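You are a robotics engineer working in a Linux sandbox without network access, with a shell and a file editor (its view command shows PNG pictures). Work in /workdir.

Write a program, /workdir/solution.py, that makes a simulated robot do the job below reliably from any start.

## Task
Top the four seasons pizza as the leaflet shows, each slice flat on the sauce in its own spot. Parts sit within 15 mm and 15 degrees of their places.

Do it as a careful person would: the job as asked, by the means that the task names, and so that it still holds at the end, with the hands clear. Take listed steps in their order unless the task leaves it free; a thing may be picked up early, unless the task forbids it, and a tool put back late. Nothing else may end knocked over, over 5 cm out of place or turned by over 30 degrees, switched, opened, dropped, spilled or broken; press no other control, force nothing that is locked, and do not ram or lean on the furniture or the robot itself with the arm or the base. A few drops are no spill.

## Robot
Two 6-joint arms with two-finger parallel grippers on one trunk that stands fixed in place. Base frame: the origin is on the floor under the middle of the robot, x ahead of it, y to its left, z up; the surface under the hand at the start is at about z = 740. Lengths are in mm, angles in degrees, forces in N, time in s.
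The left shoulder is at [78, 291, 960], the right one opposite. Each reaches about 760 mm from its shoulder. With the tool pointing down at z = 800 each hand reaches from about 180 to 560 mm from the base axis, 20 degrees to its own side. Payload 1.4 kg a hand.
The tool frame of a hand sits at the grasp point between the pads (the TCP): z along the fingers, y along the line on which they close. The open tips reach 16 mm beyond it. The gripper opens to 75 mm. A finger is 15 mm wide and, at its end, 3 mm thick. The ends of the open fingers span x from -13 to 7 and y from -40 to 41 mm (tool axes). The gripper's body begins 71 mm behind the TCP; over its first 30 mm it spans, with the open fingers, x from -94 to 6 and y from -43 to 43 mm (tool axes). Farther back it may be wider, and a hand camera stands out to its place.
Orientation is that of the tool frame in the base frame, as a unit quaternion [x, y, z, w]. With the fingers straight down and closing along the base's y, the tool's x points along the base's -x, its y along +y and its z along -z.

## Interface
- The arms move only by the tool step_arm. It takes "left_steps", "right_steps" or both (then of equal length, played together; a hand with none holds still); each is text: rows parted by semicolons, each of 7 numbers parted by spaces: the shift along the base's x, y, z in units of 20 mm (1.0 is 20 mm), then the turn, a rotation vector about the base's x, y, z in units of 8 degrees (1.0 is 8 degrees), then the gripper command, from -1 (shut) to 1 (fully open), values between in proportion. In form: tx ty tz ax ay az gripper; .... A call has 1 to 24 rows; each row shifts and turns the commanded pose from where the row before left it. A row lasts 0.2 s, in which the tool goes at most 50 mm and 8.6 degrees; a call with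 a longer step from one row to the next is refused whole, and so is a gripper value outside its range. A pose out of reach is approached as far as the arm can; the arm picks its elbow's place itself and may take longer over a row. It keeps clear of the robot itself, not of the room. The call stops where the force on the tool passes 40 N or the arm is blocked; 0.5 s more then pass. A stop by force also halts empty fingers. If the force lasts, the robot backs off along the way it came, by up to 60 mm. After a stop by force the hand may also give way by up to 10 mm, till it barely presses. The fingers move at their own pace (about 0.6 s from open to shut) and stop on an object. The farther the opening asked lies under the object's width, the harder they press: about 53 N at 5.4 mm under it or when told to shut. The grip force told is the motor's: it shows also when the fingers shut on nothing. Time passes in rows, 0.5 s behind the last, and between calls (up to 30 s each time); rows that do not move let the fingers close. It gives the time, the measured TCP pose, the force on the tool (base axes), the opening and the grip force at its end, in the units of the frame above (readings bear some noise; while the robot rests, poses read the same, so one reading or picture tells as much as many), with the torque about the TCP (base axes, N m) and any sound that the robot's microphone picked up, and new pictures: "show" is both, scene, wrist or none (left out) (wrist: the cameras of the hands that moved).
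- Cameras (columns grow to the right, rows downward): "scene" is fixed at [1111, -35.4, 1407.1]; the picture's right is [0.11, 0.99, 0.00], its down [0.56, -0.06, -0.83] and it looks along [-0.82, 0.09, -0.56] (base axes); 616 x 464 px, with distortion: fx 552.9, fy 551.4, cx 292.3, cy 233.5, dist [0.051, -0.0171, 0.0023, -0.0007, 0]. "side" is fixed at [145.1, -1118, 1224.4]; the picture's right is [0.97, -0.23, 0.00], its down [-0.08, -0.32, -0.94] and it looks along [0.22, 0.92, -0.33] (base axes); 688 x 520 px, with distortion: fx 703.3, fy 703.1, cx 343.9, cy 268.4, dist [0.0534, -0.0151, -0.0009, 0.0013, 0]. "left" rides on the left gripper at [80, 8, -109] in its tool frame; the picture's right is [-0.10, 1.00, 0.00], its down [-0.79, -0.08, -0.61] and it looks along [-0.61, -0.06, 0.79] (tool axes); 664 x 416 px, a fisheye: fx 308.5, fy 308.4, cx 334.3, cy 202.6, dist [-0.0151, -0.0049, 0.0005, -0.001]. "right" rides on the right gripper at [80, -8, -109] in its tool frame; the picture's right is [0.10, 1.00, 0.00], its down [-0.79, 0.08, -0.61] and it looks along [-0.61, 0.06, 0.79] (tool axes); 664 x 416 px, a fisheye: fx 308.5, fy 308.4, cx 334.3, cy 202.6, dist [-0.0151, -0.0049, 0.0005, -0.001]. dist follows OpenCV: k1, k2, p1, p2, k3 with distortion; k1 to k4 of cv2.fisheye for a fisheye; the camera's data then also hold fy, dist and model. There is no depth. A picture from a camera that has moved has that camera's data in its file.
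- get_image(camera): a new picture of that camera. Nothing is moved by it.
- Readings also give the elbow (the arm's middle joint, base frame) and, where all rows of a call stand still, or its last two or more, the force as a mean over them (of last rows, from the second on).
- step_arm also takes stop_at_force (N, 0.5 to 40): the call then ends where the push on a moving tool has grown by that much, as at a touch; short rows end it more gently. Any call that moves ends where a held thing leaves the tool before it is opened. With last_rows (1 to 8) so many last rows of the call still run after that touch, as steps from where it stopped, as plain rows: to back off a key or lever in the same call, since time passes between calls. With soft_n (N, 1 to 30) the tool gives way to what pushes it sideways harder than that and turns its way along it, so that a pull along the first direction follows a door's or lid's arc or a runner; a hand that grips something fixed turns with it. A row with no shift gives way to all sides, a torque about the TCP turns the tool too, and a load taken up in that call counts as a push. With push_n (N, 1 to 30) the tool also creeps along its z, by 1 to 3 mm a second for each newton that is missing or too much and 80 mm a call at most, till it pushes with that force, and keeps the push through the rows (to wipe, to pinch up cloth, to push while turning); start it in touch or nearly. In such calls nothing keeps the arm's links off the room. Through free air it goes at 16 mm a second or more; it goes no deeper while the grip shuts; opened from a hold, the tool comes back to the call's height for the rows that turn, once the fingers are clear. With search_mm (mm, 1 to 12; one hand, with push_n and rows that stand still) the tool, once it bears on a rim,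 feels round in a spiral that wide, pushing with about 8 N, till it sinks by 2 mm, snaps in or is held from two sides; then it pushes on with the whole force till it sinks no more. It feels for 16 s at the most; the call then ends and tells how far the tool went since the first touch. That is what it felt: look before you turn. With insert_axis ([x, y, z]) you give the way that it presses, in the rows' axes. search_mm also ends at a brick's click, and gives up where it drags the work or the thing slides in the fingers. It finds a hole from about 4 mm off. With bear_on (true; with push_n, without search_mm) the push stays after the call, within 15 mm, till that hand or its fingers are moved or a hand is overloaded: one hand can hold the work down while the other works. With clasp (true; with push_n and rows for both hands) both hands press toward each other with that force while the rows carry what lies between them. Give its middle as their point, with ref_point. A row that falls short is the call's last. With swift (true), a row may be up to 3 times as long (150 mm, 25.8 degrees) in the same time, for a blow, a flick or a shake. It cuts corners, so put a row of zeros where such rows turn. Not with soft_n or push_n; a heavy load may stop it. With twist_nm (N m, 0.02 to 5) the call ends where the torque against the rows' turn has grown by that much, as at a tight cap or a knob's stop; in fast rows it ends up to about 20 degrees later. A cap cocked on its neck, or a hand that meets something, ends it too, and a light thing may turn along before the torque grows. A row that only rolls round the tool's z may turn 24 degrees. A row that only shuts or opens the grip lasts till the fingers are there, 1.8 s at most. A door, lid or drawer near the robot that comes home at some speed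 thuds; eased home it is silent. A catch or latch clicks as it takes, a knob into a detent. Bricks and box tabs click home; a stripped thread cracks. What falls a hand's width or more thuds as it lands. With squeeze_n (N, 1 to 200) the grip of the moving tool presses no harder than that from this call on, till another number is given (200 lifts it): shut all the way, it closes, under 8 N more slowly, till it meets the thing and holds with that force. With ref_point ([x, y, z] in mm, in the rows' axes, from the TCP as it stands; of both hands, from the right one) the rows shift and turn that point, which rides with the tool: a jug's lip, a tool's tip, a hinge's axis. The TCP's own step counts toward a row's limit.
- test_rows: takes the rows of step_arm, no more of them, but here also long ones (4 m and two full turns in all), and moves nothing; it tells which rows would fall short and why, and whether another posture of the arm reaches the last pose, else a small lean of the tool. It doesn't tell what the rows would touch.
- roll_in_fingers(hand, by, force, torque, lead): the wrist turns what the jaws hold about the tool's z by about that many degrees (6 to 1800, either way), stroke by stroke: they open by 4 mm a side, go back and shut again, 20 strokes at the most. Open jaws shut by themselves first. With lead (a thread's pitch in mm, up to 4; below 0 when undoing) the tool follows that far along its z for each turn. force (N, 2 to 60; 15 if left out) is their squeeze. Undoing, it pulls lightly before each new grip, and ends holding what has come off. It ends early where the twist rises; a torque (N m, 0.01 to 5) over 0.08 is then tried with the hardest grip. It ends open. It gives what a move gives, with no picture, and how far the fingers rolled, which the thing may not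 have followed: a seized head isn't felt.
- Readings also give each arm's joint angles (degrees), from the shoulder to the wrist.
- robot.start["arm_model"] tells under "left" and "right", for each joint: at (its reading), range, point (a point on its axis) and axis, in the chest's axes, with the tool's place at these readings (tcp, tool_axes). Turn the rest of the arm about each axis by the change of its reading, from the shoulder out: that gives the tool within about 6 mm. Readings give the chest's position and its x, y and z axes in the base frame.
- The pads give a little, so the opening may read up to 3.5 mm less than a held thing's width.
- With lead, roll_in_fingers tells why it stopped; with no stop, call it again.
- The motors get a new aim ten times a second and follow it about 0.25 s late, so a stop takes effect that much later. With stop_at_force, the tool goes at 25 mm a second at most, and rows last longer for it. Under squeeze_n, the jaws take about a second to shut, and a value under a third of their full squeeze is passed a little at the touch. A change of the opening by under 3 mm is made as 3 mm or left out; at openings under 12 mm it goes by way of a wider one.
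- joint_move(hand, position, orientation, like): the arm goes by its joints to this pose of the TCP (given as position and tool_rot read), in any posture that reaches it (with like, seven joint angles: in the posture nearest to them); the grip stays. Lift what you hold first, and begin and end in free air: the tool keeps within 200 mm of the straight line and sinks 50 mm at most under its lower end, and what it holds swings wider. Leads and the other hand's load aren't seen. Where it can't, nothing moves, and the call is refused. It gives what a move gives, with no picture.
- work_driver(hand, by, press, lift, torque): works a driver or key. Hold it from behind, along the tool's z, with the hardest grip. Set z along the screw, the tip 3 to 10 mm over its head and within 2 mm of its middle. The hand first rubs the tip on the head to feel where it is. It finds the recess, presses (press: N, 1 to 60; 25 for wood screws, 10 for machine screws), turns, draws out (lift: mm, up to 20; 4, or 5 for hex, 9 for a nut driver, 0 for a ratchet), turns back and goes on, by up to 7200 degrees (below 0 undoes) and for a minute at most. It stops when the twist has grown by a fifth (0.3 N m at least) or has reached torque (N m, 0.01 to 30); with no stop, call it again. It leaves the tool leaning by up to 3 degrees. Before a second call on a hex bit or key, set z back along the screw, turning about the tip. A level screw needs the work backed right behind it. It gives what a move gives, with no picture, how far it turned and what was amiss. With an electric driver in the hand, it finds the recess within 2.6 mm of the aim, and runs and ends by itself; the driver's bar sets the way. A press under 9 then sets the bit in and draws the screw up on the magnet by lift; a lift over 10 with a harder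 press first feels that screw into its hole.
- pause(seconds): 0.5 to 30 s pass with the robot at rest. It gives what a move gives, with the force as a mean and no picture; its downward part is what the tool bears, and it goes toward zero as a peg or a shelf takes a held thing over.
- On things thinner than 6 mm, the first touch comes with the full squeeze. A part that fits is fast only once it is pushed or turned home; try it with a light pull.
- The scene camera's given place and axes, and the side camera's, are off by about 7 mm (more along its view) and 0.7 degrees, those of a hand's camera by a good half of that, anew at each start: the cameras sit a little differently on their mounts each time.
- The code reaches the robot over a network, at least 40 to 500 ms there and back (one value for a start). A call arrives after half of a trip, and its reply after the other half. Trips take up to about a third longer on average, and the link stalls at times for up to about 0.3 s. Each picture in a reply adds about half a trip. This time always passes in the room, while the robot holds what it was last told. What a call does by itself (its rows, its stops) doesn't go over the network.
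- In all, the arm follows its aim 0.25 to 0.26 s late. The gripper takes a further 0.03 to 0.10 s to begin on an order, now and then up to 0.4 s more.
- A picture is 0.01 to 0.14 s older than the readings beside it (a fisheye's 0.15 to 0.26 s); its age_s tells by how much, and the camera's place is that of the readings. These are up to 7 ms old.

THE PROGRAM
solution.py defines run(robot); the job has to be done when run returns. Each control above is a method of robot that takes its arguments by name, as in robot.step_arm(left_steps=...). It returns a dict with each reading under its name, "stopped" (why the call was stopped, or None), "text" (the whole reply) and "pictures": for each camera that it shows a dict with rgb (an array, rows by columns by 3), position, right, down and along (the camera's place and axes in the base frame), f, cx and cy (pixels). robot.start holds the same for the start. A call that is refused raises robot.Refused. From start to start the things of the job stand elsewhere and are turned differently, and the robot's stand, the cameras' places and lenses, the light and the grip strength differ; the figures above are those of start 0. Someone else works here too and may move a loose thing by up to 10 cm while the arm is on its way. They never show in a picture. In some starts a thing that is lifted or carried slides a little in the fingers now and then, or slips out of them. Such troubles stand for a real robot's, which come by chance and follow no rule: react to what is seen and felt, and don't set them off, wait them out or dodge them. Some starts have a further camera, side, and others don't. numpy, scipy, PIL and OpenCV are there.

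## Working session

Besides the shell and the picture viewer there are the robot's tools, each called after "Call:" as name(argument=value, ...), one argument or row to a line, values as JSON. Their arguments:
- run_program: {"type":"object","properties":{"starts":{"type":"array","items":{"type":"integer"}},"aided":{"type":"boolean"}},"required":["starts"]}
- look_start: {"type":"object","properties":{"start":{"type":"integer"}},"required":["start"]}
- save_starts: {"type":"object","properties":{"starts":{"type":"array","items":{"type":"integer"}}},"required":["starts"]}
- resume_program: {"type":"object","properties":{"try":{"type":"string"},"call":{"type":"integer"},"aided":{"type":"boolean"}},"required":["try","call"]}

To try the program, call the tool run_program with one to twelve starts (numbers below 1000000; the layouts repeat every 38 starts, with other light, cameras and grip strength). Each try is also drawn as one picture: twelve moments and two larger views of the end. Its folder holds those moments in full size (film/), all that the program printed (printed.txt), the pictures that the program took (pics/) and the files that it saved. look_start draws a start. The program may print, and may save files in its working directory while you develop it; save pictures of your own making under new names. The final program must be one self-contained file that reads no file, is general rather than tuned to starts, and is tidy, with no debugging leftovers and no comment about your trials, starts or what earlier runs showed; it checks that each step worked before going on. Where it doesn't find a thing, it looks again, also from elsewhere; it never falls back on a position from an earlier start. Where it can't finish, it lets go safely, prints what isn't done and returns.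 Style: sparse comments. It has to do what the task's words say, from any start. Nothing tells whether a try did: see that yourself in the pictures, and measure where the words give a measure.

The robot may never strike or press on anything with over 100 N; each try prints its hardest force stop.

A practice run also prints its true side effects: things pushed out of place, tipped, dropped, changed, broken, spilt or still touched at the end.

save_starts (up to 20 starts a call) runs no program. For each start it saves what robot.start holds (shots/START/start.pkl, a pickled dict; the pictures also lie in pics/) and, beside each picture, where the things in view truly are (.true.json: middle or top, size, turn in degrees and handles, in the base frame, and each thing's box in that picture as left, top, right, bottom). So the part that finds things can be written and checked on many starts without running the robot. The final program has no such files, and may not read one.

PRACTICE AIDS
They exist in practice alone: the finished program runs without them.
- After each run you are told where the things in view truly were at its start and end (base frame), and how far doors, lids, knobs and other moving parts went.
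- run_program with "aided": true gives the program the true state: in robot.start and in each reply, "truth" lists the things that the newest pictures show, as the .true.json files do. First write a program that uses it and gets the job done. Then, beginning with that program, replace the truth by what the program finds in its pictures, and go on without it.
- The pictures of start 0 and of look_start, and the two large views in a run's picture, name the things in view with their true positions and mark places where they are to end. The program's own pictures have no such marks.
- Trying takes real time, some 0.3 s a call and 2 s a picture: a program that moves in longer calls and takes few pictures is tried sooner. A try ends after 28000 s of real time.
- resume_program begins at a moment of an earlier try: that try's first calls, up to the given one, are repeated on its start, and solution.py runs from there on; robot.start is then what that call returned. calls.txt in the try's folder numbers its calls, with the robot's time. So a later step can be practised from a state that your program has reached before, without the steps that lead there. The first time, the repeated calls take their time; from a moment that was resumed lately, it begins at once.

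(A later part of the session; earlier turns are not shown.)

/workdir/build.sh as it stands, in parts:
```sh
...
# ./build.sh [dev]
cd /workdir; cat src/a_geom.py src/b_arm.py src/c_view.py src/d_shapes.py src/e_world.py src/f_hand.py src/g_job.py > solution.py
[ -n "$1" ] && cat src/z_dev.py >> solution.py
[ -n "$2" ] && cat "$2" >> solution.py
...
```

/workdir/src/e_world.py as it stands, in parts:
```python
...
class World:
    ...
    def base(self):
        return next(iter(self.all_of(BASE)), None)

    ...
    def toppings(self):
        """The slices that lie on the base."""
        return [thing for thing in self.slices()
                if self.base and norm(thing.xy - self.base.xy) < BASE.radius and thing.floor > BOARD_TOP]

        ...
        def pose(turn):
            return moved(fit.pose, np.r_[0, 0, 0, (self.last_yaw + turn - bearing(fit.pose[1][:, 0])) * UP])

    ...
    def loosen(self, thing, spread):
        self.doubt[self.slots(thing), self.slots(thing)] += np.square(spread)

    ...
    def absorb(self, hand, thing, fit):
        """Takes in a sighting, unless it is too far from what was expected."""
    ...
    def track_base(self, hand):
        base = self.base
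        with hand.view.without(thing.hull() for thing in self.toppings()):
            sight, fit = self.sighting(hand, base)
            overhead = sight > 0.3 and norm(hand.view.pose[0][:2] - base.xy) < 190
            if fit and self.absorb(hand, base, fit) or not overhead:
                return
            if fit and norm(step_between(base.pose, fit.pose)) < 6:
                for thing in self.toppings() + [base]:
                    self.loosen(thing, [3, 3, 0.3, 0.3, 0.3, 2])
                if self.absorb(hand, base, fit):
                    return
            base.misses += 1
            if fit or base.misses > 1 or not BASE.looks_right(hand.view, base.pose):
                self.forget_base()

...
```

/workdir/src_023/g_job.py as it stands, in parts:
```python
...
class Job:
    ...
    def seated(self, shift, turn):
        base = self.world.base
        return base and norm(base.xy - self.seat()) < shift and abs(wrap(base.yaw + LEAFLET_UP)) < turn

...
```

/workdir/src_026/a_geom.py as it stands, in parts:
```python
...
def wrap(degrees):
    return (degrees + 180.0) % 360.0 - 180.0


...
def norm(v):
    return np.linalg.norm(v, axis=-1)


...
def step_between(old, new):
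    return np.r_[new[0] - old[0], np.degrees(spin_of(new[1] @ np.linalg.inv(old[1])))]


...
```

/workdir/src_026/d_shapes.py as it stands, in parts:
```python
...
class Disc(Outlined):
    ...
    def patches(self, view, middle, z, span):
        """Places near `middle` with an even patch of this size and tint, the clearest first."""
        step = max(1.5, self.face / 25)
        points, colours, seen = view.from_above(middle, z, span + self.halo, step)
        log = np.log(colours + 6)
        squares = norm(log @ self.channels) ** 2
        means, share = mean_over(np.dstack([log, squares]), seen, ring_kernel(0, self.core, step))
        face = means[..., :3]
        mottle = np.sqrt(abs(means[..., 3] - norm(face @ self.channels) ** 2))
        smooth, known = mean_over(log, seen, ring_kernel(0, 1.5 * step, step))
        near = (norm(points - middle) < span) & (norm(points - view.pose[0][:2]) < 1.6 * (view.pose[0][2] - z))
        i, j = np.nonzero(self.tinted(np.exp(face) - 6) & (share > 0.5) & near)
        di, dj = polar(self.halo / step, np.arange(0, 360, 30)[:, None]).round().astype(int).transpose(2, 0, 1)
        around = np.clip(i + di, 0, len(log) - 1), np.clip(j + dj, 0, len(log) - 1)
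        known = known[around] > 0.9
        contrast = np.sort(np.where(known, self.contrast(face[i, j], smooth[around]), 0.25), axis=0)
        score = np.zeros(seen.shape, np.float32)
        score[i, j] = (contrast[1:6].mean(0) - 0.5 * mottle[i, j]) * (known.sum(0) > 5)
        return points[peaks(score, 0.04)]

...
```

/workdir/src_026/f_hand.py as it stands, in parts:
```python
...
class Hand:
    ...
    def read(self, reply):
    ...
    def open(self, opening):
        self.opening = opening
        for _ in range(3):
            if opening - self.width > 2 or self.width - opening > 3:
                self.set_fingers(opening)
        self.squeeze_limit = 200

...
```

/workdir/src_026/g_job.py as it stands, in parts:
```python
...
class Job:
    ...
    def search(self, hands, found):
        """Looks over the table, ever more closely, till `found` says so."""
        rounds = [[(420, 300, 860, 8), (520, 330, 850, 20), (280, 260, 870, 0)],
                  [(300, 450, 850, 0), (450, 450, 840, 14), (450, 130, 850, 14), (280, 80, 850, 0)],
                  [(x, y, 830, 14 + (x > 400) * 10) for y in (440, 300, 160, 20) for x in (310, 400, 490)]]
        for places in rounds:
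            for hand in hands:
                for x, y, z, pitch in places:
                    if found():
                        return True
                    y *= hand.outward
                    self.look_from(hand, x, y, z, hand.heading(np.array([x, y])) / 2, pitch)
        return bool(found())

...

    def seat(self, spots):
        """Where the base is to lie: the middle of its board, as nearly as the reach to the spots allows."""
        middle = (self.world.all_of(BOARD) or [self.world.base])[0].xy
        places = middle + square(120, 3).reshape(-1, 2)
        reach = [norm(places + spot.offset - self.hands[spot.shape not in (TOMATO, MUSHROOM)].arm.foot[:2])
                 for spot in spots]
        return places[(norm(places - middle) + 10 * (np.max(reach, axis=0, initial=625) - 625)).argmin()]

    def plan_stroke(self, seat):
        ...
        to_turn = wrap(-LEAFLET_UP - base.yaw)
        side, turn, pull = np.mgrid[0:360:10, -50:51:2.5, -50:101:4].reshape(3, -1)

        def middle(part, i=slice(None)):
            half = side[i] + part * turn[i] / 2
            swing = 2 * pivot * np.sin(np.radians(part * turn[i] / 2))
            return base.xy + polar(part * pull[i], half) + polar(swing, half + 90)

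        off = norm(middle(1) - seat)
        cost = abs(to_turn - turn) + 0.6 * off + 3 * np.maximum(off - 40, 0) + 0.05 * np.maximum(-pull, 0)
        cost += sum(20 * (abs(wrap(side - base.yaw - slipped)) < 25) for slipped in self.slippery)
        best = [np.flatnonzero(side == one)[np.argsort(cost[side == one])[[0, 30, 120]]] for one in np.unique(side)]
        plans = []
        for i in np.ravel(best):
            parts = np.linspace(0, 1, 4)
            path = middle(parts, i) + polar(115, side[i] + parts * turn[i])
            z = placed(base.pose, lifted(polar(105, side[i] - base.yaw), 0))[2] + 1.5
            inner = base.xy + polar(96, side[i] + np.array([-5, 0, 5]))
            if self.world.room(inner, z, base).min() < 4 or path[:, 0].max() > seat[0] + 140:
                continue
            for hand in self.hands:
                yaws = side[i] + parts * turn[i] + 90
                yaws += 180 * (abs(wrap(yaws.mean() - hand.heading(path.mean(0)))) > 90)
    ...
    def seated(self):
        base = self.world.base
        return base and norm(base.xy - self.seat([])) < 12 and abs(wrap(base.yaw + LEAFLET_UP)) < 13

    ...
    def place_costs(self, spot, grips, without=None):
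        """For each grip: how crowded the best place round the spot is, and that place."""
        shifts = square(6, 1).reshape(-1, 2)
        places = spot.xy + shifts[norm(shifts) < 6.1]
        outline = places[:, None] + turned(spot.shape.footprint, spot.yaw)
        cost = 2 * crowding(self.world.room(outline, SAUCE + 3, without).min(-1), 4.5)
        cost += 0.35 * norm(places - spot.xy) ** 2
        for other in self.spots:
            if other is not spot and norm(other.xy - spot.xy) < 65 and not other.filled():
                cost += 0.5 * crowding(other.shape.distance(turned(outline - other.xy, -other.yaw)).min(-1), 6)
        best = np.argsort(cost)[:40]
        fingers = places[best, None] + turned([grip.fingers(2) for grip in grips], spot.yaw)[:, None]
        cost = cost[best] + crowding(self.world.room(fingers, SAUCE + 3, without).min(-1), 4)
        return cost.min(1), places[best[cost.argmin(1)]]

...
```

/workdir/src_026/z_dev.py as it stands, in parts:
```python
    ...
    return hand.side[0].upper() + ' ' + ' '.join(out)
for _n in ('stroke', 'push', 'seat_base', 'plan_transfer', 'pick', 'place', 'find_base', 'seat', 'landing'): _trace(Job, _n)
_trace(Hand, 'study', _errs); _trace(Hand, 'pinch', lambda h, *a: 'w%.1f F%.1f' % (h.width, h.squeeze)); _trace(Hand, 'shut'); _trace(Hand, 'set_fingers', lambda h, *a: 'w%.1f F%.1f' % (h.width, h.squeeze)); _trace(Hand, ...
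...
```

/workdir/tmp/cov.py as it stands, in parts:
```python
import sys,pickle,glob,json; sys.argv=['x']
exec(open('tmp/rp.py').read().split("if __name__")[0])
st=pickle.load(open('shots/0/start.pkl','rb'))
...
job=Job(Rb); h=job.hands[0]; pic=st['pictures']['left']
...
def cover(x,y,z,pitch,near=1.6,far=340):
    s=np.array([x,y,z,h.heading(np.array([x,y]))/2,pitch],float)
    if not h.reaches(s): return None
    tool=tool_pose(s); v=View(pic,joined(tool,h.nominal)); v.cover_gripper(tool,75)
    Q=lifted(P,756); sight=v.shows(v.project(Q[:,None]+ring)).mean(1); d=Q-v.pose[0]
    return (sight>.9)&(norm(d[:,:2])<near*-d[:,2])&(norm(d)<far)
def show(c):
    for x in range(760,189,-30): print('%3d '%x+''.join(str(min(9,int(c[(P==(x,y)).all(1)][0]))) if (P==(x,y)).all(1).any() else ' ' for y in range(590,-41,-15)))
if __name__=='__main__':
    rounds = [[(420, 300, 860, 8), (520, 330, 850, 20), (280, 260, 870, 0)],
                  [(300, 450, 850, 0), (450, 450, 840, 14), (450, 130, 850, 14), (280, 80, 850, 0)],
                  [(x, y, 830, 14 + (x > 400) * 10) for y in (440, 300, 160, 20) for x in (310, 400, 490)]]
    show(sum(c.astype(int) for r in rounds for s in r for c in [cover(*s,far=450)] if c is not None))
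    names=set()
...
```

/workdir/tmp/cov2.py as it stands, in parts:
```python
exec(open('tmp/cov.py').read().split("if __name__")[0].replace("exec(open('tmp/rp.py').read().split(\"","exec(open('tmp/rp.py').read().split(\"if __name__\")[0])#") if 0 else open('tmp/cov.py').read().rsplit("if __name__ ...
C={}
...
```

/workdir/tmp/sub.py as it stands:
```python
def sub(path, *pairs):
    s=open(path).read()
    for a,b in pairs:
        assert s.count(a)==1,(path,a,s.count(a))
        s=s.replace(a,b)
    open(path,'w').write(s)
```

View /workdir/tmp/a.png

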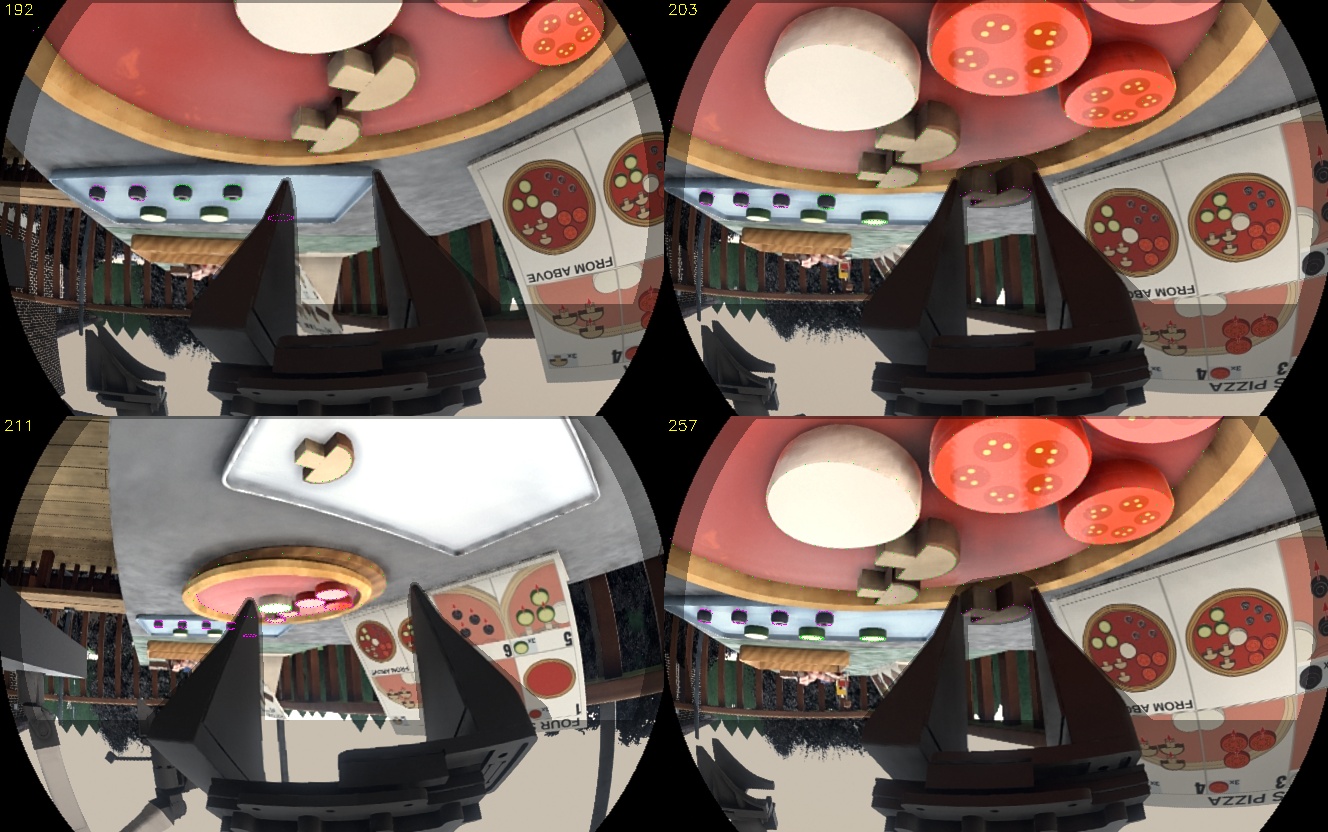

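```bash
cd /workdir; cat > tmp/e30.py <<'EOF'
import sys; sys.path.insert(0,'tmp')
from sub import sub
sub('src/d_shapes.py',
('< 1.6 * (view.pose[0][2] - z))','< 1.8 * (view.pose[0][2] - z))'))
sub('src/e_world.py',
('''            if fit and norm(step_between(base.pose, fit.pose)) < 6:
                for thing in self.toppings() + [base]:
                    self.loosen(thing, [3, 3, 0.3, 0.3, 0.3, 2])
                if self.absorb(hand, base, fit):
                    return
''','''            if fit and norm(fit.pose[0] - base.pose[0]) < 6:
                for thing in self.toppings() + [base]:
                    self.loosen(thing, [3, 3, 0.3, 0.3, 0.3, 2])
                if self.absorb(hand, base, fit) or fit.sight < 0.6:
                    return
'''))
sub('src/g_job.py',
('''        rounds = [[(420, 300, 860, 8), (520, 330, 850, 20), (280, 260, 870, 0)],
                  [(300, 450, 850, 0), (450, 450, 840, 14), (450, 130, 850, 14), (280, 80, 850, 0)],
                  [(x, y, 830, 14 + (x > 400) * 10) for y in (440, 300, 160, 20) for x in (310, 400, 490)]]
''','''        rounds = [[(420, 300, 860, 8), (580, 300, 850, 26), (280, 300, 860, 0)],
                  [(340, 420, 845, 0), (540, 420, 845, 14), (580, 140, 845, 26), (460, 200, 845, 14), (300, 140, 850, 0)],
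                  [(x, y, 830, (x - 260) / 10) for y in (440, 300, 160, 20) for x in (300, 400, 500, 580)]]
'''),
('''        off = norm(middle(1) - seat)
        cost = abs(to_turn - turn) + 0.6 * off + 3 * np.maximum(off - 40, 0) + 0.05 * np.maximum(-pull, 0)
        cost += sum(20 * (abs(wrap(side - base.yaw - slipped)) < 25) for slipped in self.slippery)
        best = [np.flatnonzero(side == one)[np.argsort(cost[side == one])[[0, 30, 120]]] for one in np.unique(side)]
        plans = []
        for i in np.ravel(best):
''','''        def amiss(part):
            off = norm(middle(part) - seat)
            return abs(to_turn - part * turn) + 0.6 * off + 3 * np.maximum(off - 40, 0)

        cost = amiss(1) + 0.05 * np.maximum(-pull, 0)
        cost += sum(20 * (abs(wrap(side - base.yaw - slipped)) < 25) for slipped in self.slippery)
        best = np.ravel([np.flatnonzero(side == one)[np.argsort(cost[side == one])[[0, 30, 120]]]
                         for one in np.unique(side)])
        plans = []
        for i in best[(amiss(1) < amiss(0) - 3)[best]]:
'''),
('''        places = spot.xy + shifts[norm(shifts) < 6.1]
''','''        aim = spot.xy + 0.03 * (self.seat() - self.world.base.xy)  # toppings lag when the base is pushed
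        places = aim + shifts[norm(shifts) < 6.1]
'''),
('0.35 * norm(places - spot.xy) ** 2','0.35 * norm(places - aim) ** 2'),
('def seat(self, spots):','def seat(self, spots=()):'),
('self.seat([])','self.seat()'))
sub('src/z_dev.py',("'find_base', 'seat', 'landing')","'find_base', 'landing')"))
EOF
python3 tmp/e30.py && ./build.sh dev && cat > tmp/cov3.py <<'EOF'
exec(open('tmp/cov.py').read().rsplit("if __name__",1)[0])
src=open('src/g_job.py').read(); a=src.index('rounds = [['); exec(src[a:src.index('for places in rounds')].strip())
n=np.zeros(len(P))
for k,r in enumerate(rounds):
    for s in r:
        c=cover(*s,near=1.8,far=450)
        if c is None: print('unreachable',s)
        else: n+=c
    if k<2: show(n)
for dx in (-20,20):
    job.world.errors[24]=dx; print(dx,[s for r in rounds for s in r if cover(*s) is None])
EOF
python3 tmp/cov3.py
```

```text
1844 solution.py
760                                            
730          0111000111111111000000            
700    0000111111112222222111101111100000      
670 00001111111111122222222222111111110000000  
640 0001111111111111222222222211111111110000000
610 0122221111111111222222222111111111112000000
580 1111222211111111222222222111111112222210000
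550 1111111222000000011111121111111222221111100
520 1111111111110000011111110000122111111111110
490 1121111111111100222221110001111111111111111
460 2222211111111111222222222111111111111121111
430 2222222111111111222222221111111111122222111
400 1122222221111111122222221111111122222222211
370 1111122222110000011111221111122222222221111
340 1111111111111000011111110001122222211111111
310 1111111111111111111111111111111111111111111
280 1111111111111111111111111111111111111111111
250 0111111111111111111111111111111111111111111
220 0000111111111000000011111111111111111111100
190 0000000000000000000000000000111111111000000
760                                            
730          1222110111122222000011            
700    0000222222222233333333322222211111      
670 10001111222222333333444455444333331111111  
640 1111111122223443433444445544443332221111111
610 1233321122333334555444445444444422223111111
580 2222333333333333455544445444444433333322221
550 2222223444222233344332233344433233333333322
520 2222233444454433344433333333344221223333332
490 2232222224444422444554443223334443222222222
460 2222211233344433444445544333334444333342222
430 2222222123333332333444453333334444454433222
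400 2232222232333322234444443222224455554333322
370 2222222333222222233333443322244444443332111
340 2222222222222222233333332223344433311111122
310 2222222222222233333333333333322222222222222
280 2222222222221111111233333332222222222222222
250 1222111111111111111111111111222222222222222
220 0000111111111000000011111111111122222222211
190 0000000000000000000000000000111111112111111
-20 [(540, 420, 845, 14), (580, 20, 830, 32.0)]
20 []
```

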